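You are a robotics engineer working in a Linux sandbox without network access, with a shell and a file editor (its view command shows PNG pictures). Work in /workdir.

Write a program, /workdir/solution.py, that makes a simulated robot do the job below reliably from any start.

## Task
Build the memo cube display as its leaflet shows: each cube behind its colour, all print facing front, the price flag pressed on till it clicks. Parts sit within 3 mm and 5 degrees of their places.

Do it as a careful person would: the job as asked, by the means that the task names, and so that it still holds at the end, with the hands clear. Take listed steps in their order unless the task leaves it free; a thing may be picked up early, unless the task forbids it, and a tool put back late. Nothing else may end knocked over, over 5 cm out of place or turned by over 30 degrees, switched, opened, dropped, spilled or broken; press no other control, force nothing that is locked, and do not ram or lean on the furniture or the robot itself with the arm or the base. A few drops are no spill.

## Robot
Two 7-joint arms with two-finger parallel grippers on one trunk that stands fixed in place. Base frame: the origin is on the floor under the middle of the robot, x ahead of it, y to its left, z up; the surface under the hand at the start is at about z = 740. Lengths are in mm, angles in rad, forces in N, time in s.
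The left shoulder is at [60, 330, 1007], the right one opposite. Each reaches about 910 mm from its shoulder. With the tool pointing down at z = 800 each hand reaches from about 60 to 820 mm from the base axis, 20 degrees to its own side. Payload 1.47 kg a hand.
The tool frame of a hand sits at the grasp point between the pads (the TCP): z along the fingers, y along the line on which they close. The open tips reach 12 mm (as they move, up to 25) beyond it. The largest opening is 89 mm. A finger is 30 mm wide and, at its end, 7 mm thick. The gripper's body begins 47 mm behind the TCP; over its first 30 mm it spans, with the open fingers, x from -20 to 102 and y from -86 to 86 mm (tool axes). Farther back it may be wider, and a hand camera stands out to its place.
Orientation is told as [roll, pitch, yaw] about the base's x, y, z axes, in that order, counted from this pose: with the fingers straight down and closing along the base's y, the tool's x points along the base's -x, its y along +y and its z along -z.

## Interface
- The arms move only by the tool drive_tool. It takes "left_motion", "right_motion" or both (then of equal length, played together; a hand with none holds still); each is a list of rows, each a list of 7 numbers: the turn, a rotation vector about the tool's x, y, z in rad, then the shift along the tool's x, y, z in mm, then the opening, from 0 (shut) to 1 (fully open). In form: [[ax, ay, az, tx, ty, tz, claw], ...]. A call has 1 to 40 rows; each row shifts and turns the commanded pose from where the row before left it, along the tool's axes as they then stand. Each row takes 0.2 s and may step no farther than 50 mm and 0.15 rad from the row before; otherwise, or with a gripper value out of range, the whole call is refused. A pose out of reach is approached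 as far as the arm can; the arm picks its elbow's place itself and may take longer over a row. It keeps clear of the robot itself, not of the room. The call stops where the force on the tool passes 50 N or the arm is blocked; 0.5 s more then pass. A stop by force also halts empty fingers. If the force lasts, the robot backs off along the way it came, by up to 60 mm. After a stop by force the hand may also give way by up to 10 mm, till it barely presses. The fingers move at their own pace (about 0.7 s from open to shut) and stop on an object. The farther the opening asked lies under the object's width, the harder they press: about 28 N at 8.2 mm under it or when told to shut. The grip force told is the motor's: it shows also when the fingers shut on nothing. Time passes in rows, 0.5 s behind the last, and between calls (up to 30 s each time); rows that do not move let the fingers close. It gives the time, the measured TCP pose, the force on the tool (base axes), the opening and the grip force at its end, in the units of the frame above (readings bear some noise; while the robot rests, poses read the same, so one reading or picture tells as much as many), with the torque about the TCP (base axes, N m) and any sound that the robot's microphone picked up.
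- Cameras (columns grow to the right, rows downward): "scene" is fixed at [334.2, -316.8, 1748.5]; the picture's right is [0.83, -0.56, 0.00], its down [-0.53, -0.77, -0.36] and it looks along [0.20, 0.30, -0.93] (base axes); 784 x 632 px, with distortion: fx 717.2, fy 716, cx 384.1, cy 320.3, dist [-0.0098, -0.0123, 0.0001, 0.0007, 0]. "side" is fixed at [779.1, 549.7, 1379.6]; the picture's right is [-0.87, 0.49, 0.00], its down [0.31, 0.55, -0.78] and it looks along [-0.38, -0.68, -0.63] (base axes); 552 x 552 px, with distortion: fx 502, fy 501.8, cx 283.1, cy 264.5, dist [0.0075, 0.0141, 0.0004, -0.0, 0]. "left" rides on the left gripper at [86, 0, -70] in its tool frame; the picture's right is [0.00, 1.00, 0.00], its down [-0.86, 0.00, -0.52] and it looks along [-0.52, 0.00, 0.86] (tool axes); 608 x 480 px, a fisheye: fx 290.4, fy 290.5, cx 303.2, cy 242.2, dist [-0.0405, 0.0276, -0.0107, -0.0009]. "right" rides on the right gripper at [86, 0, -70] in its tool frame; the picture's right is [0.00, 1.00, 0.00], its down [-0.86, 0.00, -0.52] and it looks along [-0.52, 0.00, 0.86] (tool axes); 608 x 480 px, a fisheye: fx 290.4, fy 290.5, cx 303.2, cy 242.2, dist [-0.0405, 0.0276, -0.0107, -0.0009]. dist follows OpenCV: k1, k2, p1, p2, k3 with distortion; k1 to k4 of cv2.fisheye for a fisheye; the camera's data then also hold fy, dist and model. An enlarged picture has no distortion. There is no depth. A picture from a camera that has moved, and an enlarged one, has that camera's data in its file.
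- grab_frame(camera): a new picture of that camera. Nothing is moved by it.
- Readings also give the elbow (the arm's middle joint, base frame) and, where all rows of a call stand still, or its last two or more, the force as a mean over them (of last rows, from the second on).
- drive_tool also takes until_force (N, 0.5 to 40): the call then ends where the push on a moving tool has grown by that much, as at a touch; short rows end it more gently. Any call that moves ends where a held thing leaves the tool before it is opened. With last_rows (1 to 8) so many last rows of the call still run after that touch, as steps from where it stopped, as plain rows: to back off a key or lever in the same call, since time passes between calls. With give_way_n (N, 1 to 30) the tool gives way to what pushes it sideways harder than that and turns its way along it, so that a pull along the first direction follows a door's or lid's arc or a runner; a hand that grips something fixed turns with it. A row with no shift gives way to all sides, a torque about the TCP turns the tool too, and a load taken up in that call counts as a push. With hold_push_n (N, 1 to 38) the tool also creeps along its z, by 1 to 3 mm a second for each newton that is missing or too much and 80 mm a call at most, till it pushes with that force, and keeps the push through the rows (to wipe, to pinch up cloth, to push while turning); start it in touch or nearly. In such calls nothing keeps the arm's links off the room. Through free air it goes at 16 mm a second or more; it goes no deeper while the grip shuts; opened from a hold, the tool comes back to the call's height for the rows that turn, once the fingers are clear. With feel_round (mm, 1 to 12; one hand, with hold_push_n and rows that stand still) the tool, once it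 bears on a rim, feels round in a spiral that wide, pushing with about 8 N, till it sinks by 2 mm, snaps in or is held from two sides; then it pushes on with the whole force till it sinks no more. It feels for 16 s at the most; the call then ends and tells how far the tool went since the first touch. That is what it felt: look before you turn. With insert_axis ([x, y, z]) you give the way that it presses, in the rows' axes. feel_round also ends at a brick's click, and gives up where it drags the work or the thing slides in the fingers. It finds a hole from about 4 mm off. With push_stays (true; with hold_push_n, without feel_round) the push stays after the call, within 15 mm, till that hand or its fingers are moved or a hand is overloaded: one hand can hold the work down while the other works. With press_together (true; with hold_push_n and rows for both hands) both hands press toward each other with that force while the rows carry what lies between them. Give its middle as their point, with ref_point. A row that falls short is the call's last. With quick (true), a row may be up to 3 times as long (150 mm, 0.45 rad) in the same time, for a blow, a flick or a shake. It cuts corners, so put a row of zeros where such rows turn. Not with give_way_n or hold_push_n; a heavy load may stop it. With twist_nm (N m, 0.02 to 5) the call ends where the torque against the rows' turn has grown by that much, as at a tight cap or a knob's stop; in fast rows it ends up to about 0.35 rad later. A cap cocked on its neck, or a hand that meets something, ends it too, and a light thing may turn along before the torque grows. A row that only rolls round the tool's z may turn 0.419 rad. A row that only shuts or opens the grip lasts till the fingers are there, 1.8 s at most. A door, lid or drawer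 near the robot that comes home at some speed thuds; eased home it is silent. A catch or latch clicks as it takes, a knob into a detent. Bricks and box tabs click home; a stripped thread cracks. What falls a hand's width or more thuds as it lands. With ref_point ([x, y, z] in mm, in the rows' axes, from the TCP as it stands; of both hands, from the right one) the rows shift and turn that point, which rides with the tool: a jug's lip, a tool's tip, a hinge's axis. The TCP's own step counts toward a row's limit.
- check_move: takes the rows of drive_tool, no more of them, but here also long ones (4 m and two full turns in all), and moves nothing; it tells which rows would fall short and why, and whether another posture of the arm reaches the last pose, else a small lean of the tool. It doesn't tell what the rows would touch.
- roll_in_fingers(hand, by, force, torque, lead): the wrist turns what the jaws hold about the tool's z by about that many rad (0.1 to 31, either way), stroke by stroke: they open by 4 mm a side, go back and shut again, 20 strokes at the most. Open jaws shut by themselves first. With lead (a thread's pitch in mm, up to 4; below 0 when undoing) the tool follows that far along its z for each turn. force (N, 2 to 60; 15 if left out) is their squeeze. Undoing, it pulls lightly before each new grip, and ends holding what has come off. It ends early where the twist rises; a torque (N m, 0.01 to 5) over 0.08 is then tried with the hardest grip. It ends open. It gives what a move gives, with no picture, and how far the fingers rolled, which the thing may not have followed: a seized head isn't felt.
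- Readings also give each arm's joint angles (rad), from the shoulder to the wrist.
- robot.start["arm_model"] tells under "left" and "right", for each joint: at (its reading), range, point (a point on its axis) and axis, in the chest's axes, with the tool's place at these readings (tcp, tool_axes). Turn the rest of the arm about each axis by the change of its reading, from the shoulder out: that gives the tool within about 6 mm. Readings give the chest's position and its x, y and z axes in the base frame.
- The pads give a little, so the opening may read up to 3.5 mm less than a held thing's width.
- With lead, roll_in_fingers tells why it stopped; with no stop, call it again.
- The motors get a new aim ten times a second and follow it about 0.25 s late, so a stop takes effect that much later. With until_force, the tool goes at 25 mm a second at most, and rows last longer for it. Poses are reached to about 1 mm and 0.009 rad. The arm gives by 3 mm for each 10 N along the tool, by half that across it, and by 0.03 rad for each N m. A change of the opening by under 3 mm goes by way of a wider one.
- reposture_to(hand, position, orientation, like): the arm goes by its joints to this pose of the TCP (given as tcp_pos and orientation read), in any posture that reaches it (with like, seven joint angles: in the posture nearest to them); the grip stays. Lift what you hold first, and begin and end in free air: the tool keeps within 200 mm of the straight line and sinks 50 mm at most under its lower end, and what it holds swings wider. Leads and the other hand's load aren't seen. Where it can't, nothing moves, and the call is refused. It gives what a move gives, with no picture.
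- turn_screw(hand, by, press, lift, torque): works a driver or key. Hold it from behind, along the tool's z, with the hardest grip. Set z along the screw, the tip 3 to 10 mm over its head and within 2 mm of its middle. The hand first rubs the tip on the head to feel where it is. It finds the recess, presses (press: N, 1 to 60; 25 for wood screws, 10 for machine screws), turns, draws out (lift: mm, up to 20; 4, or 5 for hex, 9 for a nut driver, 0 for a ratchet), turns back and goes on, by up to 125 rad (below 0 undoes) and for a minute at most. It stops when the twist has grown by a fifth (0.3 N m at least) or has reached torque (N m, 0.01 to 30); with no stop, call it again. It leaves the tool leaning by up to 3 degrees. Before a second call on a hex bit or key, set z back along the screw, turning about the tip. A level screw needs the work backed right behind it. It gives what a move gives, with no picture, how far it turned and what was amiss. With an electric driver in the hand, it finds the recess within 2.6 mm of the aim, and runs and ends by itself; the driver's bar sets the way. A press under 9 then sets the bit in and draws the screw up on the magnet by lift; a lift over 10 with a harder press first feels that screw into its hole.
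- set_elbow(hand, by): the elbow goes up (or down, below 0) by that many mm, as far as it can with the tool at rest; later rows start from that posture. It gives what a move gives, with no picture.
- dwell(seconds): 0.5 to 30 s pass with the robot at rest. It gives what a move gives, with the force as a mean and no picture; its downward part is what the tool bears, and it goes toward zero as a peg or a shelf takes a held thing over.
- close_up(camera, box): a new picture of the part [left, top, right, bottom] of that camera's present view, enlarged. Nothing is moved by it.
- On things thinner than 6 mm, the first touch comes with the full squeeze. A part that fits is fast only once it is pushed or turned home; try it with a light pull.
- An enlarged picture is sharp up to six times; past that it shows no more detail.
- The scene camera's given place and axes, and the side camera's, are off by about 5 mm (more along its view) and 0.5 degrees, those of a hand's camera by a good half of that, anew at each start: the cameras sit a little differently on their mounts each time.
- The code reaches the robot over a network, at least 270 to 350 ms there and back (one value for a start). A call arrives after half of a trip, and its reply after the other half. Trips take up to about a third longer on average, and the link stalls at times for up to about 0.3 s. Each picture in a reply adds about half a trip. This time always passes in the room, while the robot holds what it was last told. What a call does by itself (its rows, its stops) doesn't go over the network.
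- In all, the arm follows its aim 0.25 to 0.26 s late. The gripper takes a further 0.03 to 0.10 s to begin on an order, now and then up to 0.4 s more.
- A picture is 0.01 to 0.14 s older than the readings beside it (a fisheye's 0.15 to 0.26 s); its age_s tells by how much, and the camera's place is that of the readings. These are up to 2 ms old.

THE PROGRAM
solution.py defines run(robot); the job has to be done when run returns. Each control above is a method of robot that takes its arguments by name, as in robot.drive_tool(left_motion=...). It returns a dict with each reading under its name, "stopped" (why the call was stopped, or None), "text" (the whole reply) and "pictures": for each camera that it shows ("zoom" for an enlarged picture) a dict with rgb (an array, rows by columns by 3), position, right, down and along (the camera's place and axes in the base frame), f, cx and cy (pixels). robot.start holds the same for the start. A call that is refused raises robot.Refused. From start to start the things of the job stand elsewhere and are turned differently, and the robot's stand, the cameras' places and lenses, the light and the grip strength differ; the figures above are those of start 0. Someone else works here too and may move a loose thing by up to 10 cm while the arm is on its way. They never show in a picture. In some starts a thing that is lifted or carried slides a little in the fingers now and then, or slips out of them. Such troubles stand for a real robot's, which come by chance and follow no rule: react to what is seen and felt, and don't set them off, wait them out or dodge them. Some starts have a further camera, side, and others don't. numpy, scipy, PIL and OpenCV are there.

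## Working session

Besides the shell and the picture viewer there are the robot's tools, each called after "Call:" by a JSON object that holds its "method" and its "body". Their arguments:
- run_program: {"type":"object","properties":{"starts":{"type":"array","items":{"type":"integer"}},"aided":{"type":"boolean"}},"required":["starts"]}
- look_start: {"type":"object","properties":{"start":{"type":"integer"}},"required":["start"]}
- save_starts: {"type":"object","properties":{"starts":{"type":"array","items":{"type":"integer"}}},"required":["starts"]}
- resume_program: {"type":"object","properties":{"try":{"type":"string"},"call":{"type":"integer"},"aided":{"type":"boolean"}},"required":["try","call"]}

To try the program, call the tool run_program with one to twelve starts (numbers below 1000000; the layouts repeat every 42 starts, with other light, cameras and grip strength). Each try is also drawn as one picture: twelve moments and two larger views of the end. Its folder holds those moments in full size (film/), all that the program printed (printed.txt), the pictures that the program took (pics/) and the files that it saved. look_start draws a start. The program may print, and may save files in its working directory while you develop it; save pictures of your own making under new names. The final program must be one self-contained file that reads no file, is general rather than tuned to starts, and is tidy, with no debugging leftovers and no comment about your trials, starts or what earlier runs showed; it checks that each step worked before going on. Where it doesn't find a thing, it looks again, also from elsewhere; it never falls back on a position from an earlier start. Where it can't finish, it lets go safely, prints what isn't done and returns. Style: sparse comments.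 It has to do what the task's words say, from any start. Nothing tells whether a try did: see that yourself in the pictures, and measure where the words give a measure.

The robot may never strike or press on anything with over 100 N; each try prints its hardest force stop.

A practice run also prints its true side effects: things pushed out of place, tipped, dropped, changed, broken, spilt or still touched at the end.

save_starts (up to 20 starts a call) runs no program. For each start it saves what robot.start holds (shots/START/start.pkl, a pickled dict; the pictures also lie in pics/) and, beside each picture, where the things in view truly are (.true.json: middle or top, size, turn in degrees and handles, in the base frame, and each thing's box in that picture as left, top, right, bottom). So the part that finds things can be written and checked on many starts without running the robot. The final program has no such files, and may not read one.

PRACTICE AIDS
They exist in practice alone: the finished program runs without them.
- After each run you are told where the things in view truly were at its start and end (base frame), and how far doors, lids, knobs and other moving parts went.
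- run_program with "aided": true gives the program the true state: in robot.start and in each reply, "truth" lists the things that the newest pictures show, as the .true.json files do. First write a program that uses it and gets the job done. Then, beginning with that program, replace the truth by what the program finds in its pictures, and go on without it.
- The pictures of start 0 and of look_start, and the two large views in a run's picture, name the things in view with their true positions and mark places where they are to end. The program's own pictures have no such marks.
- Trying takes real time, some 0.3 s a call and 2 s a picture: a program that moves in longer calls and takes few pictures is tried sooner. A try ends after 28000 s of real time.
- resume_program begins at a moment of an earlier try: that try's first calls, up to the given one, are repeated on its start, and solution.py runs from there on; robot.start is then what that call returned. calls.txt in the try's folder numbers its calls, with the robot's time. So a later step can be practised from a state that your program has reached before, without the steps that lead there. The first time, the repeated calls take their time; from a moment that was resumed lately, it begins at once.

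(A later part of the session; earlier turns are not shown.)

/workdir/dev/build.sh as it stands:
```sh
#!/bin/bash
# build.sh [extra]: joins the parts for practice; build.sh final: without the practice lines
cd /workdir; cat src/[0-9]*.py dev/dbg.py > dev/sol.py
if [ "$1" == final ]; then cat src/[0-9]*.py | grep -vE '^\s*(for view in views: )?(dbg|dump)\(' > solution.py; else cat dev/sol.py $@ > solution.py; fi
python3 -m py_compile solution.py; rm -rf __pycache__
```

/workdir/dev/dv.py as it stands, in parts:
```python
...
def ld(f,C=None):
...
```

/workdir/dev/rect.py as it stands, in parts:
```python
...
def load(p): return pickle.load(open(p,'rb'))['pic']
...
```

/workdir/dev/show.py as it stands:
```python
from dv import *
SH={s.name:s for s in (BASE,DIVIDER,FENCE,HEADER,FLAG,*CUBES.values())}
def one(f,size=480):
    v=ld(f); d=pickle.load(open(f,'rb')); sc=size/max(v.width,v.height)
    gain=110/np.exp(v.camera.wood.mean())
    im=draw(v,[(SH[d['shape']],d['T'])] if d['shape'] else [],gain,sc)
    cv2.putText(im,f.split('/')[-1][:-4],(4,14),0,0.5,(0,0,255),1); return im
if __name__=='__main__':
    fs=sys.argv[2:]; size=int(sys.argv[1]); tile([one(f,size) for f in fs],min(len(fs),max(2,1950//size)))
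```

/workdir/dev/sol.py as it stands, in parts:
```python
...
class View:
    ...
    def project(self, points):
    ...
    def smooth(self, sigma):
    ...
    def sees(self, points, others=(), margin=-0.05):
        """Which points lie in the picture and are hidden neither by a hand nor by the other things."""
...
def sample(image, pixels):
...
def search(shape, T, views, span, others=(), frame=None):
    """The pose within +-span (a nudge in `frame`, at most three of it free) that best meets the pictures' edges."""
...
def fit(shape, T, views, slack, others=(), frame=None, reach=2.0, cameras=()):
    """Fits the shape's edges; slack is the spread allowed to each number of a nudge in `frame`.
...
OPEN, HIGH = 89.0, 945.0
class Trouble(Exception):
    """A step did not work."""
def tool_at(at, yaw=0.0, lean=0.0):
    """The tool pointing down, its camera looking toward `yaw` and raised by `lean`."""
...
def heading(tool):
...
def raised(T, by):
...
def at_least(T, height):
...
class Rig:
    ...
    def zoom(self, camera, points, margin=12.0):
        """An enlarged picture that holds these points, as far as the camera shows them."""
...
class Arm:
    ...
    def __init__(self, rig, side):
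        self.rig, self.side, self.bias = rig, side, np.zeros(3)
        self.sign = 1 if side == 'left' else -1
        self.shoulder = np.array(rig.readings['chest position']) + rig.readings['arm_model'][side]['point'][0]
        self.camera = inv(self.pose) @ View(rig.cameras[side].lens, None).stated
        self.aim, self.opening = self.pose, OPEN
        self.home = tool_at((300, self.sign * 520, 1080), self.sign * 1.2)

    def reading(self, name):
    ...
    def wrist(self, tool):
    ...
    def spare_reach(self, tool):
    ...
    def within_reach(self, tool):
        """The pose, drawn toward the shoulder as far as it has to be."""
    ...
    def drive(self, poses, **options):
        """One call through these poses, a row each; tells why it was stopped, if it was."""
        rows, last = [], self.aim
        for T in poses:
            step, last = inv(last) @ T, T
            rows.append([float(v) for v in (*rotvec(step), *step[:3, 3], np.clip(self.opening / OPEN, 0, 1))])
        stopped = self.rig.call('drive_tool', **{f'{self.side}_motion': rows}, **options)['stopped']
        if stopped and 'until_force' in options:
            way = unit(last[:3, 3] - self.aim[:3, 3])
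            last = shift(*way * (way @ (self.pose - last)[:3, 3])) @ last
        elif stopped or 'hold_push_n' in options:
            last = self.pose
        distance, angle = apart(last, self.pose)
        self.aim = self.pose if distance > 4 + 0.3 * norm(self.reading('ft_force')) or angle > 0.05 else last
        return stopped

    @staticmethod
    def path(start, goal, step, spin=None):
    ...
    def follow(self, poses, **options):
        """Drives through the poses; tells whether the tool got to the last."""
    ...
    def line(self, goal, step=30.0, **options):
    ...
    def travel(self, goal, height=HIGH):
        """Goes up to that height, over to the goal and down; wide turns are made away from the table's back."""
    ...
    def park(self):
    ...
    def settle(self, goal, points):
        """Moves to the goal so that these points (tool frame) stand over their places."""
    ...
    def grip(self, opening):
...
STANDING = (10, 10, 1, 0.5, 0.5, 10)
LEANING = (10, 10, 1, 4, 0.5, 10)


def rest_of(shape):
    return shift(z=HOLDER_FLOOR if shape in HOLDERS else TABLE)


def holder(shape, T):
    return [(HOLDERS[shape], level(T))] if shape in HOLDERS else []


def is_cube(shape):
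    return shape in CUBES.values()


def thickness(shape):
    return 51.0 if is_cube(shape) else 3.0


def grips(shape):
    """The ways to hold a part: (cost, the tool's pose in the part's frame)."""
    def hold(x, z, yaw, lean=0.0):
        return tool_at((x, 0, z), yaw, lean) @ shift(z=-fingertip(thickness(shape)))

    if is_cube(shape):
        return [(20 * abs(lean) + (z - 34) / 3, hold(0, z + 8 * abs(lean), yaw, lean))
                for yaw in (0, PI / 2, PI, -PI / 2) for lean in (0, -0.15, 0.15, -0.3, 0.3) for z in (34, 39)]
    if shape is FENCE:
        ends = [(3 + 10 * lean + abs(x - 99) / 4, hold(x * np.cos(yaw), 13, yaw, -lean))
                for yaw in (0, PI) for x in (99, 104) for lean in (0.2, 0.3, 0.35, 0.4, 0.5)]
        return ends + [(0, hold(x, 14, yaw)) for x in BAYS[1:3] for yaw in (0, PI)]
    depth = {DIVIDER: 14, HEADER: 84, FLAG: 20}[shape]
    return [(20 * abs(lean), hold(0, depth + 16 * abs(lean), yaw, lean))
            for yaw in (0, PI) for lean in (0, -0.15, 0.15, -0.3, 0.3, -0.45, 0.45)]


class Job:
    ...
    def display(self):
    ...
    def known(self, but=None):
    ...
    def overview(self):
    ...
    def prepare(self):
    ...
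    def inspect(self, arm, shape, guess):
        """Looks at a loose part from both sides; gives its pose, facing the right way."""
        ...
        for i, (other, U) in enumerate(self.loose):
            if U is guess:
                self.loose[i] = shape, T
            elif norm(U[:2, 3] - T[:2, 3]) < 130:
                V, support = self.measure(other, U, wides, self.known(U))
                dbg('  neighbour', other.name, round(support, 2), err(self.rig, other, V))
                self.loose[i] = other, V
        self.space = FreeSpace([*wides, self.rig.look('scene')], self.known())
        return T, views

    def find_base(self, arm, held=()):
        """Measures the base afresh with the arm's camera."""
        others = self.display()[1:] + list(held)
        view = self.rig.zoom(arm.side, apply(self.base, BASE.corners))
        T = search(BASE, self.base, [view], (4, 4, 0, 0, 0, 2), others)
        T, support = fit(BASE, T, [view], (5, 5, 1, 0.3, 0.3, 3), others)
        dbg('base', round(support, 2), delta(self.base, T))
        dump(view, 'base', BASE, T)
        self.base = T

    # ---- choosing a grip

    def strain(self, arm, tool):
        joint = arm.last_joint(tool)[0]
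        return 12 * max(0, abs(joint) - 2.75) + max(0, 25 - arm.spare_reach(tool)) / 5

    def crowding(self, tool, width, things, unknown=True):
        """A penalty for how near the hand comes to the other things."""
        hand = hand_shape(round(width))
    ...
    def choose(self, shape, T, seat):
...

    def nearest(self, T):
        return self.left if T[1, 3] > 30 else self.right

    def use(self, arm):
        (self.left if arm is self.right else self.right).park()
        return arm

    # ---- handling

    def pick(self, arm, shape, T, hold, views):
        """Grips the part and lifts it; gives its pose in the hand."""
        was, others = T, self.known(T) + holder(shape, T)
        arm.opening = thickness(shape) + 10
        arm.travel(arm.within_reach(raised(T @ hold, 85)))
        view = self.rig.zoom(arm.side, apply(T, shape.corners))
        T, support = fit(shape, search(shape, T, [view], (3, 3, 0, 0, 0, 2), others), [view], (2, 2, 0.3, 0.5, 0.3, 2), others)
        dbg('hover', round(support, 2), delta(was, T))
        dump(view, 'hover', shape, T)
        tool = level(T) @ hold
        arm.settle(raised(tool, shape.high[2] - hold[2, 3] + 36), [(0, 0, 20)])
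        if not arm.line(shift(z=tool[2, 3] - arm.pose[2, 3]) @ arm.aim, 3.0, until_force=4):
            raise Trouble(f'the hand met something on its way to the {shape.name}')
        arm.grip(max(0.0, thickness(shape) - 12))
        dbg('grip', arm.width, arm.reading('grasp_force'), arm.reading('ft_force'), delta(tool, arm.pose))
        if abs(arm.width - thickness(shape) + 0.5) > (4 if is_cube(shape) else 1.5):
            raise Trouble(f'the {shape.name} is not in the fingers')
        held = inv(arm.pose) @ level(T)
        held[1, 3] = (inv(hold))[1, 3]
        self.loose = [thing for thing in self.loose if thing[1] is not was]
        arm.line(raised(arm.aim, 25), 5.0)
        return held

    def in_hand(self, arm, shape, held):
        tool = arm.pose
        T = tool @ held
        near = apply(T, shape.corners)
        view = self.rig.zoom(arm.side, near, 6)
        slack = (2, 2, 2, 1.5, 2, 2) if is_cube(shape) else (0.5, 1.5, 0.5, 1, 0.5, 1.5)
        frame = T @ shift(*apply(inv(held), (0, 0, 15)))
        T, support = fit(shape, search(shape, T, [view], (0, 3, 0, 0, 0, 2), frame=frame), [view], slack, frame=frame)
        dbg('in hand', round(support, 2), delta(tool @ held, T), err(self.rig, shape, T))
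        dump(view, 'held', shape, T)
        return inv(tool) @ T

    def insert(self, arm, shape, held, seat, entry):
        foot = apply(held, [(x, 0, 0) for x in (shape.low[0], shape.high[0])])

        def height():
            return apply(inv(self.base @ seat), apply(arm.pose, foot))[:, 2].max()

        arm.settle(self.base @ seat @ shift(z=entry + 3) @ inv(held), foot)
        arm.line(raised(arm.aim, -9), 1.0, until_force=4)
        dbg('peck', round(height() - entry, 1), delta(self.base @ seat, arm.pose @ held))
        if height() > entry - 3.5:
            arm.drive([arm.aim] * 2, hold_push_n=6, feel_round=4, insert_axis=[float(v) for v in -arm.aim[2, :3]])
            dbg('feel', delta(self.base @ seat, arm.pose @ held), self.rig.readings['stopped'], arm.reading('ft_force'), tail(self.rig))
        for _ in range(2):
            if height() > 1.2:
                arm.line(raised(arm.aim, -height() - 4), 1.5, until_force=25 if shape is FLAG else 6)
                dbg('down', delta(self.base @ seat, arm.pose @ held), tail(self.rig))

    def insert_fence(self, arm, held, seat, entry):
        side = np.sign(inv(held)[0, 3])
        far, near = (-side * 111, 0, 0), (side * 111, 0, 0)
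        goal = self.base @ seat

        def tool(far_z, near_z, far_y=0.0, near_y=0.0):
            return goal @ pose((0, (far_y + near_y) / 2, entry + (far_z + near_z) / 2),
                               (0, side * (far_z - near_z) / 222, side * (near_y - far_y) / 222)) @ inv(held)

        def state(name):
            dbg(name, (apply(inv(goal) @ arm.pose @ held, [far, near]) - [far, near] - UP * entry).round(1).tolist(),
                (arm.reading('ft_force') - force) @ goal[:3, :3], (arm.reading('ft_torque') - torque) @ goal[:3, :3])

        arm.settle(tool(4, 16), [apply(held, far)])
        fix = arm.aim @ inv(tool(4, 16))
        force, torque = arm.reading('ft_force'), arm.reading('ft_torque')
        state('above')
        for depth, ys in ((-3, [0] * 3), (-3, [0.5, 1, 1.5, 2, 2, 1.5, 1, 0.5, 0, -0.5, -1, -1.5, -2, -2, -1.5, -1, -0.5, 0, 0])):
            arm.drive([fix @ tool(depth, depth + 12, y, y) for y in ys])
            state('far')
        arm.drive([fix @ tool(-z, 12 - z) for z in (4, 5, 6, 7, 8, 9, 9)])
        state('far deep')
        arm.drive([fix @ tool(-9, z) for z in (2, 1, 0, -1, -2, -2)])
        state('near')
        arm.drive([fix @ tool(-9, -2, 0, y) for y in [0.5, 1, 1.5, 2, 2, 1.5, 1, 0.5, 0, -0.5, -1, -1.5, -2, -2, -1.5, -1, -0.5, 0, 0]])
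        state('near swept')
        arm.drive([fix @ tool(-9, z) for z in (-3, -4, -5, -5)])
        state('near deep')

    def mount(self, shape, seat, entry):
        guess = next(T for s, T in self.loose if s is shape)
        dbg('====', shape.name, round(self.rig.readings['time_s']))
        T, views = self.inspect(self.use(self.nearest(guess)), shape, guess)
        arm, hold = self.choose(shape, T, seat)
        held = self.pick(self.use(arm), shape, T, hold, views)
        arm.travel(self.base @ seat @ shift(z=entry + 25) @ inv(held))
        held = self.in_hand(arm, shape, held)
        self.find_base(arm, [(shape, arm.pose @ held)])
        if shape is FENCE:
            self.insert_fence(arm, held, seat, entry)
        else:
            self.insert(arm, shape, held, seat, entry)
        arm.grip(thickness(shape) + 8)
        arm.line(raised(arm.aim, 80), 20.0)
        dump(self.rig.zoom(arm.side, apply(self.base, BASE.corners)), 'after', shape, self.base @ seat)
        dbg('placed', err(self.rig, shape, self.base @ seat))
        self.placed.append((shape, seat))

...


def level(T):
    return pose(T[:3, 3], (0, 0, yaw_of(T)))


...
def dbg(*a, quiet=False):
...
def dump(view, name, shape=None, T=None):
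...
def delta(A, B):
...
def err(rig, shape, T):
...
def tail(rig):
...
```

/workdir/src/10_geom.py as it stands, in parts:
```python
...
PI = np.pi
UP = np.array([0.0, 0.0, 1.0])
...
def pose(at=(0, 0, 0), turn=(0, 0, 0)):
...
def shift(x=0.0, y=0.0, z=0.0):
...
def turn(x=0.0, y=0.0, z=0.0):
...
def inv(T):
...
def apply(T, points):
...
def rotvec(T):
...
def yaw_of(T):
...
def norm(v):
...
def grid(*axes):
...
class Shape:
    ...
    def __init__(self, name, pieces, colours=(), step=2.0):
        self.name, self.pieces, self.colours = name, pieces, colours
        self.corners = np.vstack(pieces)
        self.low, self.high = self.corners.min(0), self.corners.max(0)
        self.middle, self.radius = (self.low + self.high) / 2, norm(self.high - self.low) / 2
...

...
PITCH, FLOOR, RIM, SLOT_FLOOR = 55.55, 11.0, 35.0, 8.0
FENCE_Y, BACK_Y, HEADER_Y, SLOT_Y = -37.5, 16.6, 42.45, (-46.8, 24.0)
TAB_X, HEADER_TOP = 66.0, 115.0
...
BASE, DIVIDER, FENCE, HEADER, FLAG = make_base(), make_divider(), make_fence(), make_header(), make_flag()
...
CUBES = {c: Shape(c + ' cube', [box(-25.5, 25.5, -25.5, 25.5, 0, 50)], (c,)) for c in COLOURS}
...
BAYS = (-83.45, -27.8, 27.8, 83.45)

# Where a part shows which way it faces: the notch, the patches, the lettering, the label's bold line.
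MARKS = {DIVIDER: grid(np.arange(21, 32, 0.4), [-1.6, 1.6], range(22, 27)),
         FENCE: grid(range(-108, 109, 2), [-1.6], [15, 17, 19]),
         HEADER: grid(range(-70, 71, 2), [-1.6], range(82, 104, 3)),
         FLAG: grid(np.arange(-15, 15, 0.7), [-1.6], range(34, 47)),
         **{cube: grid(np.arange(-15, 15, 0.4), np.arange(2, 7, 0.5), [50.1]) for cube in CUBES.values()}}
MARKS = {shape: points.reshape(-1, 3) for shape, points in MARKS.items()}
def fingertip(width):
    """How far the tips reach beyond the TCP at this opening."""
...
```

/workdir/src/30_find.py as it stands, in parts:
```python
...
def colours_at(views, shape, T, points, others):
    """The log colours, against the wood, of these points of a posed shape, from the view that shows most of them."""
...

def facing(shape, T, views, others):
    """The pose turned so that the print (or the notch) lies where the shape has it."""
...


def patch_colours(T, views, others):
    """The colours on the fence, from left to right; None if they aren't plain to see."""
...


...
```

View /workdir/out/a.png

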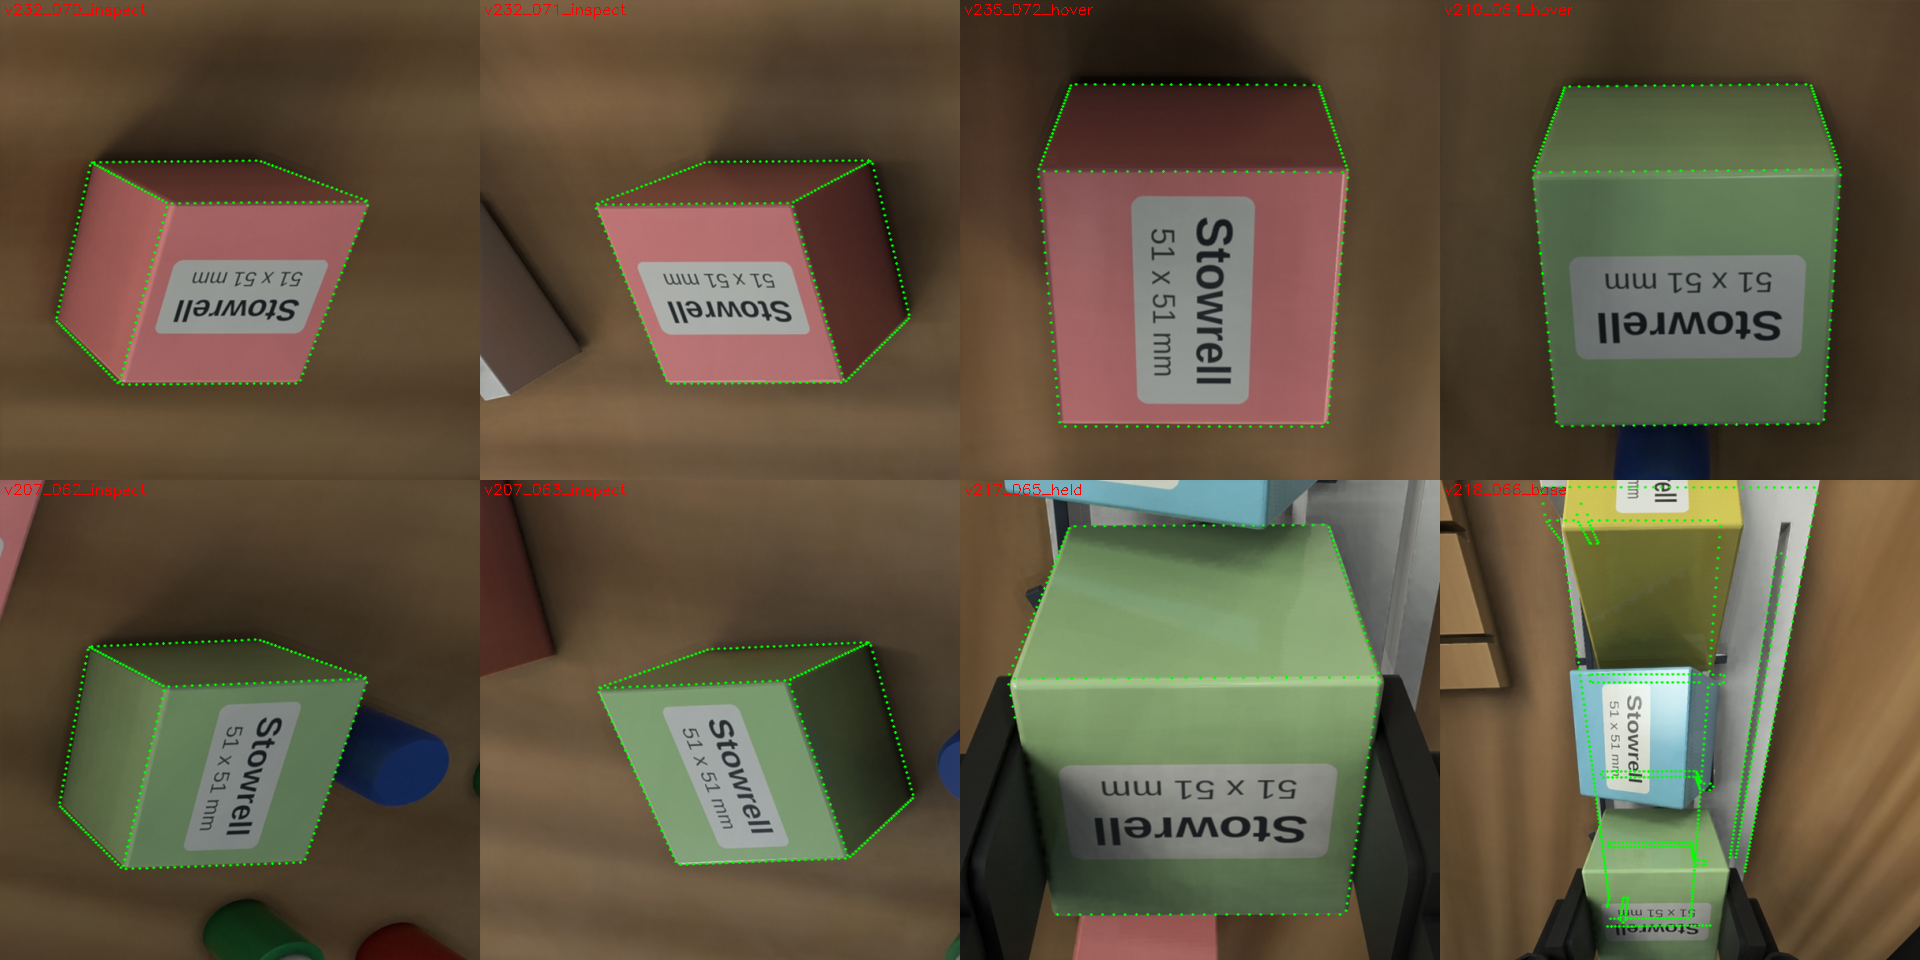

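```bash
cd /workdir && python3 - <<'E'
import re
p='src/30_find.py'; s=open(p).read()
a=s.index('def facing('); b=s.index('def patch_colours')
s=s[:a]+'''def label_ink(views, cube, T, others):
    """How much ink lies where the label's bold line belongs, for each quarter turn of the cube."""
    spots = grid(np.linspace(-22, 22, 111), np.linspace(-22, 22, 111), [50.1])[:, :, 0]
    ink = np.zeros(spots.shape[:2])
    for view in views:
        world = apply(T, spots)
        light = np.log(sample(view.smooth(0.5), view.project(world)).max(-1) + 4)
        seen = view.sees(world.reshape(-1, 3), [(cube, T), *others]).reshape(ink.shape)
        ink += cv2.morphologyEx(light, cv2.MORPH_BLACKHAT, np.ones((9, 9))) * seen / len(views)
    return [np.rot90(ink, -quarters)[15:96, 58:73].mean() for quarters in range(4)]


def facing(shape, T, views, others):
    """The pose turned so that the print (or the notch) lies where the shape has it."""
    if shape in CUBES.values():
        scores = label_ink(views, shape, T, others)
    else:
        seen = [colours_at(views, shape, U, MARKS[shape], others) for U in (T, T @ turn(z=PI))]
        scores = [marks.std(0).max() if len(marks) > len(MARKS[shape]) / 5 else 0.2 for marks in seen]
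    dbg('facing', shape.name, np.round(scores, 2))
    return T @ turn(z=2 * PI * np.argmax(scores) / len(scores))


'''+s[b:]
open(p,'w').write(s)
p='src/10_geom.py'; s=open(p).read()
s=s.replace('''         FLAG: grid(np.arange(-15, 15, 0.7), [-1.6], range(34, 47)),
         **{cube: grid(np.arange(-15, 15, 0.4), np.arange(2, 7, 0.5), [50.1]) for cube in CUBES.values()}}''','''         FLAG: grid(np.arange(-15, 15, 0.7), [-1.6], range(34, 47))}''')
s=s.replace("the notch, the patches, the lettering, the label's bold line.","the notch, the patches, the lettering.")
open(p,'w').write(s)
E
dev/build.sh; cd dev; cat > t1.py <<'E'
from dv import *
SH={s.name:s for s in CUBES.values()}
for k in (149,180,207,232):
    fs=sorted(glob.glob(f'../runs/011_start0/v{k}_*inspect.pkl')); d=pickle.load(open(fs[0],'rb'))
    print(d['shape'],np.round(label_ink([ld(f) for f in fs],SH[d['shape']],d['T'],[]),3))
for f in sorted(glob.glob(f'../runs/011_start0/v*hover.pkl'))[4:]:
    d=pickle.load(open(f,'rb')); print(d['shape'],np.round(label_ink([ld(f)],SH[d['shape']],d['T'],[]),3))
E
python3 t1.py
```

```text
yellow cube [0.44 0.12 0.1  0.11]
blue cube [0.45 0.11 0.1  0.1 ]
green cube [0.11 0.1  0.09 0.43]
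pink cube [0.46 0.11 0.11 0.1 ]
yellow cube [0.51 0.13 0.12 0.11]
blue cube [0.5  0.12 0.12 0.1 ]
green cube [0.12 0.13 0.11 0.56]
pink cube [0.47 0.11 0.12 0.09]
```

```bash
cd /workdir && cp -r src src_old1 && python3 - <<'E'
p='src/50_job.py'; s=open(p).read()
a=s.index('    def find_base('); b=s.index('    # ---- choosing a grip')
s=s[:a]+'''    def base_in(self, view, held, slack):
        """The base's pose in this view, and the share of its edges that were found."""
        best = self.base, 0.0
        for span in ((4, 4, 0, 0, 0, 2), (24, 24, 0, 0, 0, 10)):
            others = self.display()[1:] + held
            T = search(BASE, self.base, [view], span, others)
            best = max(best, fit(BASE, T, [view], slack, others), key=lambda found: found[1])
            if best[1] > 0.8:
                break
        dbg('base', view.camera.name, round(best[1], 2), delta(self.base, best[0]))
        dump(view, 'base', BASE, best[0])
        return best

    def find_base(self, arm, held=()):
        view = self.rig.zoom(arm.side, apply(self.base, BASE.corners))
        T, support = self.base_in(view, list(held), (5, 5, 0.5, 0.3, 0.3, 3))
        if support < 0.6:
            raise Trouble('the base is not where it was')
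        self.base = T

    def post(self, arm, tool, T):
        """Brings the other hand to where its camera sees the face of a plate that the arm holds at T."""
        watcher, options = self.other(arm), []
        limb = np.vstack([apply(tool, [(0, 0, 0), (86, 0, -70), (0, 0, -120), (0, 0, -247)]),
                          (apply(tool, (0, 0, -247)) + arm.shoulder) / 2 + 150 * UP])
        for yaw, (slope, distance, lean) in itertools.product(np.arange(0, 2 * PI, PI / 12), STATIONS):
            eye = T[:3, 3] - distance * apply(turn(z=yaw) @ turn(y=slope), (1, 0, 0))
            station = tool_at((0, 0, 0), yaw, lean)
            station[:3, 3] = eye - apply(station, watcher.camera[:3, 3])
            station = at_least(station, HIGH - 15)
            own = apply(station, [(0, 0, 0), (0, 0, -120), (0, 0, -247)])
            gap = norm(own[:, None] - limb).min()
            if (gap > 190 and watcher.spare_reach(station) > 20 and norm(watcher.wrist(station)) > 290
                    and own[:, 0].min() > 190 and own[:, 0].max() < 660 and watcher.sign * (own[2] - limb[3])[1] > 60):
                askew = abs(np.cos(yaw - yaw_of(T)))
                options.append((6 * askew ** 2 + max(0, 280 - gap) / 50 + slope + self.strain(watcher, station), len(options), station))
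        for cost, _, station in sorted(options)[:3]:
            dbg('post', round(cost, 1), station[:3, 3].round(), round(heading(station), 2), len(options))
            with contextlib.suppress(Trouble):
                watcher.opening = OPEN
                watcher.travel(station)
                return watcher

'''+s[b:]
s=s.replace('''    def use(self, arm):
        (self.left if arm is self.right else self.right).park()
''','''    def other(self, arm):
        return self.left if arm is self.right else self.right

    def use(self, arm):
        self.other(arm).park()
''')
a=s.index('    # ---- handling'); b=s.index('def level(T)')
s=s[:a]+'''    # ---- handling

    def check(self, arm, shape, T, others):
        """Sees that the part still stands at T; gives its pose afresh."""
        view = self.rig.zoom(arm.side, apply(T, shape.corners))
        U, support = fit(shape, search(shape, T, [view], (3, 3, 0, 0, 0, 2), others), [view], (2, 2, 0.3, 0.5, 0.3, 2), others)
        dbg('check', round(support, 2), delta(T, U))
        dump(view, 'check', shape, U)
        if support < 0.6:
            raise Trouble(f'the {shape.name} has moved')
        return U

    def pick(self, arm, shape, T, hold):
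        """Grips the part and lifts it; gives its pose in the hand."""
        was, others = T, self.known(T) + holder(shape, T)
        arm.opening = thickness(shape) + 10
        arm.travel(arm.within_reach(raised(T @ hold, 85)))
        T = self.check(arm, shape, T, others)
        tool = level(T) @ hold
        arm.settle(raised(tool, shape.high[2] - hold[2, 3] + 36), [(0, 0, 20)])
        if not arm.line(shift(z=tool[2, 3] - arm.pose[2, 3]) @ arm.aim, 3.0, until_force=4):
            raise Trouble(f'the hand met something on its way to the {shape.name}')
        self.check(arm, shape, T, others)
        arm.grip(max(0.0, thickness(shape) - 12))
        dbg('grip', arm.width, arm.reading('grasp_force'), arm.reading('ft_force'), delta(tool, arm.pose))
        if abs(arm.width - thickness(shape) + 0.5) > (4 if is_cube(shape) else 1.5):
            raise Trouble(f'the {shape.name} is not in the fingers')
        held = inv(arm.pose) @ level(T)
        held[1, 3] = inv(hold)[1, 3]
        arm.load = shape
        self.loose = [thing for thing in self.loose if thing[1] is not was]
        arm.line(raised(arm.aim, 25), 5.0)
        return held

    def in_hand(self, arm, shape, held, watcher):
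        """Measures the base and how the part lies in the hand."""
        T = arm.pose @ held
        self.find_base(arm, [(shape, T)])
        own = self.rig.zoom(arm.side, apply(T, shape.corners), 8)
        frame, views = T @ shift(*apply(inv(held), (0, 0, 15))), [own]
        if watcher:
            view = self.rig.zoom(watcher.side, np.vstack([apply(self.base, BASE.corners), apply(T, shape.corners)]))
            seen, support = self.base_in(view, [(shape, T)], (5, 5, 0.5, 0.3, 0.3, 1))
            view.stated = self.base @ inv(seen) @ view.stated
            views.append(self.rig.zoom(watcher.side, apply(T, shape.corners), 15))
            views[1].stated = self.base @ inv(seen) @ views[1].stated
        T = search(shape, T, [own], (0, 3, 0, 0, 0, 2), frame=frame)
        if watcher or is_cube(shape):
            T = search(shape, T, views[-1:], (12, 0, 12, 0, 12, 0), self.display(), frame)
        slack = (4, 2, 4, 1, 4, 1.5) if watcher or is_cube(shape) else (0.01, 2, 0.01, 1, 0.01, 1.5)
        T, support = fit(shape, T, views, slack, self.display(), frame)
        dbg('in hand', round(support, 2), delta(arm.pose @ held, T), err(self.rig, shape, T))
        for view in views: dump(view, 'held', shape, T)
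        return inv(arm.pose) @ T

    def insert(self, arm, shape, held, goal):
        """Takes the part through its gates, lifting it and trying beside where it meets a rim."""
        side = -1 if shape is DIVIDER else np.sign(apply(inv(held), (50, 0, 0))[0] - 2 * inv(held)[0, 3] * (shape is FENCE))
        half = shape.high[0]
        ends = np.array([(side * half, 0, 0), (-side * half, 0, 0)])

        def tool(inward, lead_y, trail_y, lead_z, trail_z):
            slant = np.array([0, trail_z - lead_z, lead_y - trail_y]) * side / (2 * half)
            return goal @ pose((-side * inward, (lead_y + trail_y) / 2, (lead_z + trail_z) / 2), slant) @ inv(held)

        def now():
            lead, trail = apply(inv(goal) @ arm.pose @ held, ends) - ends
            return np.array([-side * lead[0], lead[1], trail[1], lead[2], trail[2]])

        gates, offset = GATES['cube' if is_cube(shape) else shape.name], np.zeros(3)
        arm.settle(tool(gates[0][0], 0, 0, *np.add(gates[0][1], 2)), apply(held, ends[:1]))
        fix = arm.aim @ inv(tool(gates[0][0], 0, 0, *np.add(gates[0][1], 2)))
        for inward, before, after, force, first, second in gates:
            for a, b in PECKS:
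                aside = offset + a * np.array(first) + b * np.array(second)
                start, end = (fix @ tool(aside[0] + inward, *aside[1:], *heights) for heights in (before, after))
                arm.follow([raised(arm.aim, max(0, start[2, 3] - arm.aim[2, 3])), start, start])
                f0, t0, s0 = arm.reading('ft_force'), arm.reading('ft_torque'), now()
                count = int(np.ceil(np.subtract(before, after).max() / (1.0 if after[0] > 0 or shape is FLAG else 2.0)))
                stopped = arm.drive([between(start, end, (i + 1) / count) for i in range(count)], until_force=force)
                dbg('  peck', (a, b), s0.round(1), now().round(1), bool(stopped), (arm.reading('ft_force') - f0) @ goal[:3, :3],
                    (arm.reading('ft_torque') - t0) @ goal[:3, :3], sound(self.rig))
                if (now()[3:] < np.maximum(after, 0) + 1.5).all():
                    offset = aside
                    break
            else:
                raise Trouble(f'the {shape.name} did not go in')

    def release(self, arm, shape):
        arm.load = None
        arm.grip(thickness(shape) + 8)
        arm.line(raised(arm.aim, 70), 20.0)

    def press(self, arm, point, yaw):
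        """Presses on a spot with the shut fingers; tells how far above it they stopped."""
        tool = min((tool_at(point, yaw + d) @ shift(z=-fingertip(0)) for d in (0, PI)), key=lambda T: self.strain(arm, T))
        arm.opening = 0.0
        arm.travel(raised(tool, 32), tool[2, 3] + 60)
        arm.line(raised(tool, -3), 2.0, until_force=8)
        over = arm.pose[2, 3] - tool[2, 3]
        dbg('press', round(over, 1), arm.reading('ft_force'))
        arm.line(raised(arm.aim, 60))
        return over

    def mount(self, shape, seat):
        guess = next(T for s, T in self.loose if s is shape)
        dbg('====', shape.name, round(self.rig.readings['time_s']))
        T = self.inspect(self.use(self.nearest(guess)), shape, guess)
        arm, hold = self.choose(shape, T, seat)
        self.use(arm)
        above = shift(z=GATES['cube' if is_cube(shape) else shape.name][0][1][0] + 18)
        watcher = None if is_cube(shape) else self.post(arm, self.base @ seat @ hold, self.base @ seat @ above)
        held = self.pick(arm, shape, T, hold)
        arm.travel(self.base @ seat @ above @ inv(held))
        held = self.in_hand(arm, shape, held, watcher)
        if shape is FLAG:
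            views = [self.rig.zoom(a.side, apply(self.base @ seat, FLAG.corners), 30) for a in (arm, watcher)]
            board = self.base @ self.placed[-1][1]
            others = self.display()[:-1] + [(FLAG, arm.pose @ held)]
            U, support = fit(HEADER, search(HEADER, board, views, (2, 0, 0, 4, 0, 0), others), views, (1, 0.5, 0.5, 4, 0.3, 0.5), others)
            dbg('board', round(support, 2), delta(board, U))
            for view in views: dump(view, 'board', HEADER, U)
            self.insert(arm, shape, held, U @ shift(TAB_X, 0, HEADER_TOP))
        else:
            self.insert(arm, shape, held, self.base @ seat)
        self.release(arm, shape)
        if shape is FENCE:
            self.press(arm, apply(self.base @ seat, (BAYS[1], 0, 24)), yaw_of(self.base))
        dump(self.rig.zoom((watcher or arm).side, apply(self.base, BASE.corners), 50), 'after', shape, self.base @ seat)
        dbg('placed', err(self.rig, shape, self.base @ seat))
        self.placed.append((shape, seat))

    def build(self):
        self.prepare()
        for x in (-PITCH, 0, PITCH):
            self.mount(DIVIDER, pose((x, np.mean(SLOT_Y), SLOT_FLOOR), (0, 0, -PI / 2)))
        self.mount(FENCE, shift(0, FENCE_Y, FLOOR))
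        for colour, x in zip(self.order, BAYS):
            self.mount(CUBES[colour], shift(x, (FENCE_Y + 1.5 + BACK_Y) / 2, FLOOR))
        self.mount(HEADER, shift(0, HEADER_Y, SLOT_FLOOR))
        self.mount(FLAG, shift(TAB_X, HEADER_Y, SLOT_FLOOR + HEADER_TOP))
        self.overview()


def between(A, B, share):
    D = inv(A) @ B
    return A @ pose(D[:3, 3] * share, rotvec(D) * share)


'''+s[b:]
s=s.replace('''LEANING = (10, 10, 1, 4, 0.5, 10)
''','''LEANING = (10, 10, 1, 4, 0.5, 10)
STATIONS = ((0.55, 480, 0.45), (0.55, 480, 0.0), (0.65, 400, 0.35), (0.65, 400, 0.0))

# A part goes in through gates, its leading end first. Each gate: how far the part keeps off the wall at that end,
# the heights of both ends over the seat before and after, the force that ends it, and two ways to try beside.
ALONG, ACROSS, LEAD, TRAIL = (1, 0, 0), (0, 1, 1), (0, 1, 0.1), (0, 0, 1)
GATES = {'divider': [(1.5, (29, 29), (22, 22), 3, ACROSS, ALONG), (0, (22, 22), (5, 5), 5, ALONG, ACROSS),
                     (0, (5, 5), (-2, -2), 4, ALONG, TRAIL)],
         'fence': [(0, (26, 36), (21, 31), 1.5, LEAD, ALONG), (0, (19, 26), (17, 19), 3, TRAIL, ALONG)],
         'cube': [(0, (32, 32), (26, 26), 3, ALONG, TRAIL), (0, (26, 26), (20, 20), 3, ACROSS, TRAIL),
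                  (0, (20, 20), (-2, -2), 8, ALONG, ACROSS)],
         'header': [(2, (29, 35), (23, 29), 3, ACROSS, ALONG), (0, (23, 29), (21, 21), 3, TRAIL, ALONG),
                    (0, (21, 21), (-2, -2), 8, ACROSS, ALONG)],
         'flag': [(0, (12, 12), (6, 6), 3, ACROSS, ALONG), (0, (6, 6), (-9, -9), 25, ACROSS, ALONG)]}
PECKS = [(0, 0), (0.8, 0), (-0.8, 0), (0, 0.8), (0, -0.8), (1.6, 0), (-1.6, 0), (0.8, 1), (-0.8, -1), (-0.8, 1), (0.8, -1),
         (2.4, 0), (-2.4, 0)]
''')
s=s.replace("(20 * abs(lean) + (z - 34) / 3, hold(0, z + 8 * abs(lean), yaw, lean))","(20 * abs(lean) + (z - 28) / 4, hold(0, z + 12 * abs(lean), yaw, lean))").replace("for z in (34, 39)]","for z in (28, 34, 39)]")
s=s.replace("        return T, views\n\n    def base_in","        return T\n\n    def base_in")
open(p,'w').write(s)
p='src/40_rig.py'; s=open(p).read()
s=s.replace("self.aim, self.opening = self.pose, OPEN\n","self.aim, self.opening, self.load = self.pose, OPEN, None\n")
s=s.replace('''        return stopped

    @staticmethod''','''        if self.load and self.width < self.load.thickness - 2 - self.load.thickness / 15:
            name, self.load = self.load.name, None
            dbg('LOST', name, self.pose[:3, 3].round(), self.width, tail(self.rig))
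            raise Trouble(f'the {name} slipped out of the fingers')
        return stopped

    @staticmethod''')
open(p,'w').write(s)
p='src/10_geom.py'; s=open(p).read()
s=s.replace('''        self.name, self.pieces, self.colours = name, pieces, colours
''','''        self.name, self.pieces, self.colours = name, pieces, colours
        self.thickness = np.ptp(pieces[-1][:, 1])
''')
open(p,'w').write(s)
open('dev/dbg.py','a').write('''def sound(rig):
    return ' | '.join(l[:200] for l in rig.readings['text'].split('\\n') if 'sound' in l or 'click' in l or 'thud' in l)
''')
E
sed -i 's/thickness(shape)/shape.thickness/g' src/50_job.py && python3 - <<'E'
p='/workdir/src/50_job.py'; s=open(p).read()
s=s.replace('''def shape.thickness:
    return 51.0 if is_cube(shape) else 3.0


''','')
open(p,'w').write(s)
E
dev/build.sh; cd dev; python3 -c "
from sol import *
print([(s.name,s.thickness) for s in (DIVIDER,FENCE,HEADER,FLAG,CUBES['pink'])])"
```

```text
[('divider', np.float64(3.0)), ('fence', np.float64(3.0)), ('header', np.float64(3.0)), ('flag', np.float64(3.0)), ('pink cube', np.float64(51.0))]
```

Call:
{"method": "run_program", "body": {"starts": [0], "aided": true}}

```text
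start 0: the program ran to its end; ended at 392 s after 202 calls; force stops 0; side effects: none; picture: runs/012_start0/film.png
truly, at the start (base frame, mm): display base middle [488.0, -96.0, 757.0], turned 104.0 degrees; divider middle [621.0, -138.0, 762.0], turned -77.0 degrees; divider middle [630.0, -177.0, 762.0], turned -77.0 degrees; divider middle [639.0, -216.0, 762.0], turned -77.0 degrees; front fence middle [581.0, -393.0, 758.0], turned 159.0 degrees; header board middle [565.0, -435.0, 808.0], turned 159.0 degrees; memo cube middle [710.0, 145.0, 765.0], turned 85.0 degrees; memo cube middle [606.0, 95.0, 765.0], turned -124.0 degrees; memo cube middle [510.0, 209.0, 765.0], turned 12.0 degrees; memo cube middle [474.0, 107.0, 765.0], turned -90.0 degrees; price flag middle [637.0, -303.0, 772.0], turned -69.0 degrees; marker cap middle [505.0, 270.0, 756.0], turned -90.0 degrees; board holder middle [572.0, -415.0, 749.0], turned 159.0 degrees; nib holder middle [575.0, 270.0, 766.0], turned -90.0 degrees; divider holder middle [630.0, -177.0, 748.0], turned -77.0 degrees; marker cap middle [505.0, 330.0, 756.0], turned -90.0 degrees
truly, at the end (base frame, mm): display base middle [488.0, -96.0, 757.0], turned 104.0 degrees; divider middle [486.0, -39.0, 764.0], turned 104.0 degrees; divider middle [513.0, -147.0, 764.0], turned 104.0 degrees; divider middle [499.0, -93.0, 764.0], turned 104.0 degrees; front fence middle [525.0, -87.0, 763.0], turned 104.0 degrees; header board middle [565.0, -435.0, 808.0], turned 160.0 degrees; memo cube middle [710.0, 209.0, 765.0], turned 87.0 degrees; memo cube middle [606.0, 95.0, 765.0], turned -124.0 degrees; memo cube middle [510.0, 209.0, 765.0], turned 12.0 degrees; memo cube middle [474.0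, 107.0, 765.0], turned -90.0 degrees; price flag middle [637.0, -303.0, 772.0], turned -69.0 degrees; ink cartridge middle [665.0, 285.0, 803.0], turned -90.0 degrees; nib holder middle [575.0, 270.0, 766.0], turned -90.0 degrees; ink cartridge middle [665.0, 330.0, 803.0], turned -90.0 degrees; cartridge holder middle [665.0, 330.0, 760.0], turned -90.0 degrees; nib holder middle [575.0, 330.0, 766.0], turned -90.0 degrees
not finished: the yellow cube has moved
calls 202 cpu 25
```

```bash
cd /workdir && cat > dev/lg <<'E'
#!/bin/bash
grep -vE "settle|  at |survey|near |neighbour|elbow" /workdir/runs/$1/log.txt | cut -c1-${2:-210}
E
chmod +x dev/lg; dev/lg 012_start0; python3 dev/show.py 480 runs/012_start0/v0[45]*{check,base,held,after}.pkl runs/012_start0/v1[4-7]*{base,held,after}.pkl runs/012_start0/v2*check.pkl
```

```text
[7] base tries [(0.96), (0.42)]
[15] cal right [488.  -97.4 738.3] [ -0.15  -0.08 104.25] 0.83 [-0.  -0.8  2.2]
[19] base tries [(0.95), (0.41)]
[27] cal left [489.7 -96.2 739.9] [ -0.08   0.01 104.11] 0.91 [ 1.1  2.1 -0.4]
[30] scene cal 0.94
[30] ==== divider 67
[38] facing divider [0.03 0.34]
[38] inspect divider 0.87 err [-0.2, -1.5, 0.9] 1 tilt 0
[39] options [((4.3), 'r', [0.0, 0.0, 39.0], (3.1)), ((7.3), 'r', [4.0, -0.0, 41.0], (3.1)), ((7.3), 'r', [-4.0, 0.0, 41.0], (3.1))]
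[39] post 0.6 [ 435.  143. 1021.] -1.31 25
[43] check 0.97 [-0.78  0.29 -0.09] [-0.25 -0.05 -0.29]
[47] check 1.0 [ 0.32 -0.44  0.05] [-0.14 -0.05  0.11]
[48] grip 2.9 25.4 [-0.5 -0.2  0.1] [-0.21 -0.77  1.75] [-0.23 -0.17  0.16]
[51] base right 0.94 [0.03 0.67 0.36] [ 0.02 -0.05  0.  ]
[53] base left 0.85 [ 0.93 -0.96 -0.18] [-0.   -0.08 -0.13]
[54] in hand 0.84 [-1.04 -1.06  0.7 ] [-0.16 -0.24  0.01] err [-1.6, -0.9, 0.8] 0 tilt 0
[60]   peck (0, 0) [ 1.7  0.5  0.1 28.7 28.9] [ 1.6  1.4  1.  27.4 27.6] True [-0.12 -0.48 -0.8 ] [-0.01  0.    0.01] 
[62]   peck (0.8, 0) [ 1.8  1.6  1.2 29.5 29.7] [ 2.4  1.4  1.  27.5 27.7] True [-0.83 -0.82  0.7 ] [-0.04  0.03 -0.01] 
[64]   peck (-0.8, 0) [ 1.3  0.6  0.2 29.8 30. ] [ 2.1 -0.2 -0.6 23.  23.2] False [-0.08 -1.12  0.5 ] [ 0.03  0.03 -0.01] 
[66]   peck (0, 0) [ 0.8 -0.3 -0.7 22.9 23.1] [ 0.1 -0.5 -0.9  6.   6.2] False [ 0.79  2.69 -0.  ] [0.03 0.01 0.02] 
[68]   peck (0, 0) [-0.1 -0.3 -0.3  5.1  5.2] [ 0.3 -0.2 -0.3  0.7  0.9] True [-0.47 -2.25 -0.1 ] [ 0.01 -0.05 -0.01] 
[71] placed err [-0.9, -0.6, 0.9] 0 tilt 0
[71] ==== divider 151
[79] facing divider [0.03 0.23]
[79] inspect divider 0.9 err [-0.5, -1.6, 0.8] 1 tilt 0
[80] options [((3.3), 'r', [0.0, 0.0, 39.0], (-0.0)), ((4.8), 'r', [4.0, 0.0, 41.0], (-0.0)), ((5.1), 'r', [0.0, 0.0, 39.0], (3.1))]
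[80] post 0.6 [ 420.  197. 1021.] -1.31 26
[84] check 0.99 [ 0.61 -0.05 -0.09] [-0.61  0.02 -0.42]
[88] check 0.97 [ 0.52 -0.13 -0.2 ] [0.19 0.08 0.04]
[89] grip 3.0 24.8 [-0.6 -0.9 -0.3] [ 0.14 -0.66  1.45] [-0.11  0.   -0.45]
[92] base right 0.92 [-0.58 -1.01  0.31] [ 0.05 -0.   -0.02]
[94] base left 0.83 [ 1.76 -0.02 -0.26] [-0.04 -0.07 -0.05]
[95] in hand 0.84 [-2.   -1.72  0.75] [0.01 0.27 0.1 ] err [-0.5, -1.4, 0.2] -1 tilt 0
[101]   peck (0, 0) [ 1.6  0.2  0.4 29.3 29.9] [ 1.4 -0.3 -0.2 21.9 22.5] False [0.17 0.68 1.  ] [-0.    0.07 -0.09] 
[103]   peck (0, 0) [ 0.1 -0.2  0.1 22.2 22.8] [ 0.8 -0.1 -0.   5.8  6.4] False [-0.12 -0.9   0.4 ] [-0.03  0.04 -0.03] 
[105]   peck (0, 0) [ 0.8 -0.1 -0.   6.   6.6] [0.3 0.2 0.3 1.2 1.8] True [-0.82  0.    1.1 ] [ 0.01  0.01 -0.02] 
[107]   peck (0.8, 0) [1.  0.1 0.1 6.3 6.9] [1.5 0.  0.1 2.6 3.3] True [-0.56 -0.17 -0.5 ] [ 0.02 -0.03  0.09] 
[109]   peck (-0.8, 0) [-0.6 -0.2 -0.2  5.4  6.1] [-0.8 -0.   0.   0.4  1. ] True [-0.97 -0.99  1.  ] [-0.07  0.05  0.12] 
[112] placed err [0.5, -2.0, 1.2] 0 tilt 0
[112] ==== divider 226
[120] facing divider [0.04 0.36]
[120] inspect divider 0.83 err [-0.7, -1.3, 1.0] 0 tilt 3
[121] options [((2.4), 'r', [0.0, 0.0, 39.0], (-0.0)), ((4.0), 'r', [4.0, 0.0, 41.0], (-0.0)), ((4.3), 'r', [0.0, 0.0, 39.0], (3.1))]
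[121] post 0.6 [ 408.  250. 1022.] -1.31 28
[125] check 0.99 [ 0.51 -0.27 -0.12] [-0.6   0.02 -0.28]
[130] check 0.98 [ 0.59 -0.41 -0.13] [-0.3   0.04 -0.01]
[131] grip 2.9 25.2 [-0.4  0.   0.4] [-1.35 -0.6   0.58] [-0.17  0.23 -0.04]
[134] base right 0.93 [ 0.36  0.19 -0.09] [0.05 0.02 0.01]
[136] base left 0.84 [ 1.21 -0.07 -0.57] [-0.04 -0.11 -0.06]
[137] in hand 0.82 [-1.43 -1.06  0.82] [-0.03  0.11 -0.12] err [-0.3, -1.8, 0.4] -0 tilt 0
[142]   peck (0, 0) [ 1.6  0.3  0.2 29.7 29.5] [ 1.5  0.2 -0.1 21.9 21.7] False [0.37 1.45 0.3 ] [ 0.05  0.02 -0.  ] 
[144]   peck (0, 0) [-0.1  0.4  0.2 22.  21.8] [ 0.3  0.  -0.1  3.4  3.2] False [-1.48 -0.96  0.4 ] [-0.05 -0.01  0.01] 
[146]   peck (0, 0) [0.5 0.1 0.  3.8 3.6] [0.  0.1 0.  0.6 0.4] True [-0.1   0.02  0.1 ] [0.03 0.   0.03] 
[149] placed err [-0.4, -1.9, 1.1] 0 tilt 0
[149] ==== fence 298
[157] facing fence [0.38 0.2 ]
[157] inspect fence 0.92 err [0.1, -1.5, 0.7] 0 tilt 0
[157] patches (0, 1, 2, 3) [[0.19, 1.03, 0.62, 0.85], [0.74, 0.11, 0.32, 0.68], [0.26, 0.58, 0.17, 0.66], [0.77, 0.93, 0.78, 0.16]]
[158] options [((7.1), 'r', [109.0, 0.0, 36.0], (-0.0)), ((7.8), 'r', [113.0, 0.0, 36.0], (-0.0)), ((8.0), 'r', [111.0, 0.0, 35.0], (-0.0))]
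[160] check 0.6 [ 0.89 -0.22 -0.02] [ 0.01 -0.01  0.16]
[165] check 0.89 [0.17 0.01 0.02] [ 0.02  0.   -0.08]
[166] grip 2.6 25.1 [-0.4  0.4 -0.4] [0.23 0.52 0.29] [ 0.13  0.34 -0.05]
[169] base right 0.95 [-0.04 -0.06  0.04] [ 0.01  0.06 -0.01]
[170] in hand 0.99 [-0.    1.14 -0.  ] [-0.   -0.    0.12] err [-0.6, -0.7, 0.8] -0 tilt 0
[176]   peck (0, 0) [ 0.1  1.1  0.  26.6 36.2] [ 0.4  1.4  0.2 22.1 31.5] False [-1.07  0.27  0.6 ] [-0.    0.02 -0.01] 
[178]   peck (0, 0) [ 0.7  1.2  0.8 18.4 26. ] [ 0.5  0.7 -0.1 18.5 20.2] False [0.03 1.33 1.2 ] [ 0.01  0.2  -0.12] 
[183] press 0.4 [-2.  -0.5  4.8]
[185] placed err [-0.4, -1.3, 0.6] 0 tilt 0
[185] ==== yellow cube 363
[193] facing yellow cube [0.46 0.12 0.11 0.11]
[193] inspect yellow cube 0.8 err [-0.7, -0.7, -0.8] -0 tilt 0
[194] options [((0.7), 'l', [0.0, 0.0, 51.0], (-0.0)), ((1.5), 'l', [0.0, 0.0, 57.0], (-0.0)), ((1.8), 'l', [0.0, 0.0, 51.0], (3.1))]
[196] check 0.99 [ 0.57  0.35 -0.58] [ 0.31 -0.21 -0.02]
[202] check 0.1 [-0.26  1.51  0.01] [-0.01  0.   -0.4 ]Traceback (most recent call last):
  File "/workdir/dev/show.py", line 9, in <module>
    fs=sys.argv[2:]; size=int(sys.argv[1]); tile([one(f,size) for f in fs],min(len(fs),max(2,1950//size)))
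                                                  ~~~^^^^^^^^
  File "/workdir/dev/show.py", line 4, in one
    v=ld(f); d=pickle.load(open(f,'rb')); sc=size/max(v.width,v.height)
  File "/workdir/dev/dv.py", line 24, in ld
    d=pickle.load(open(f,'rb')); v=View.__new__(View)
                  ~~~~^^^^^^^^
FileNotFoundError: [Errno 2] No such file or directory: 'runs/012_start0/v0[45]*after.pkl'
```

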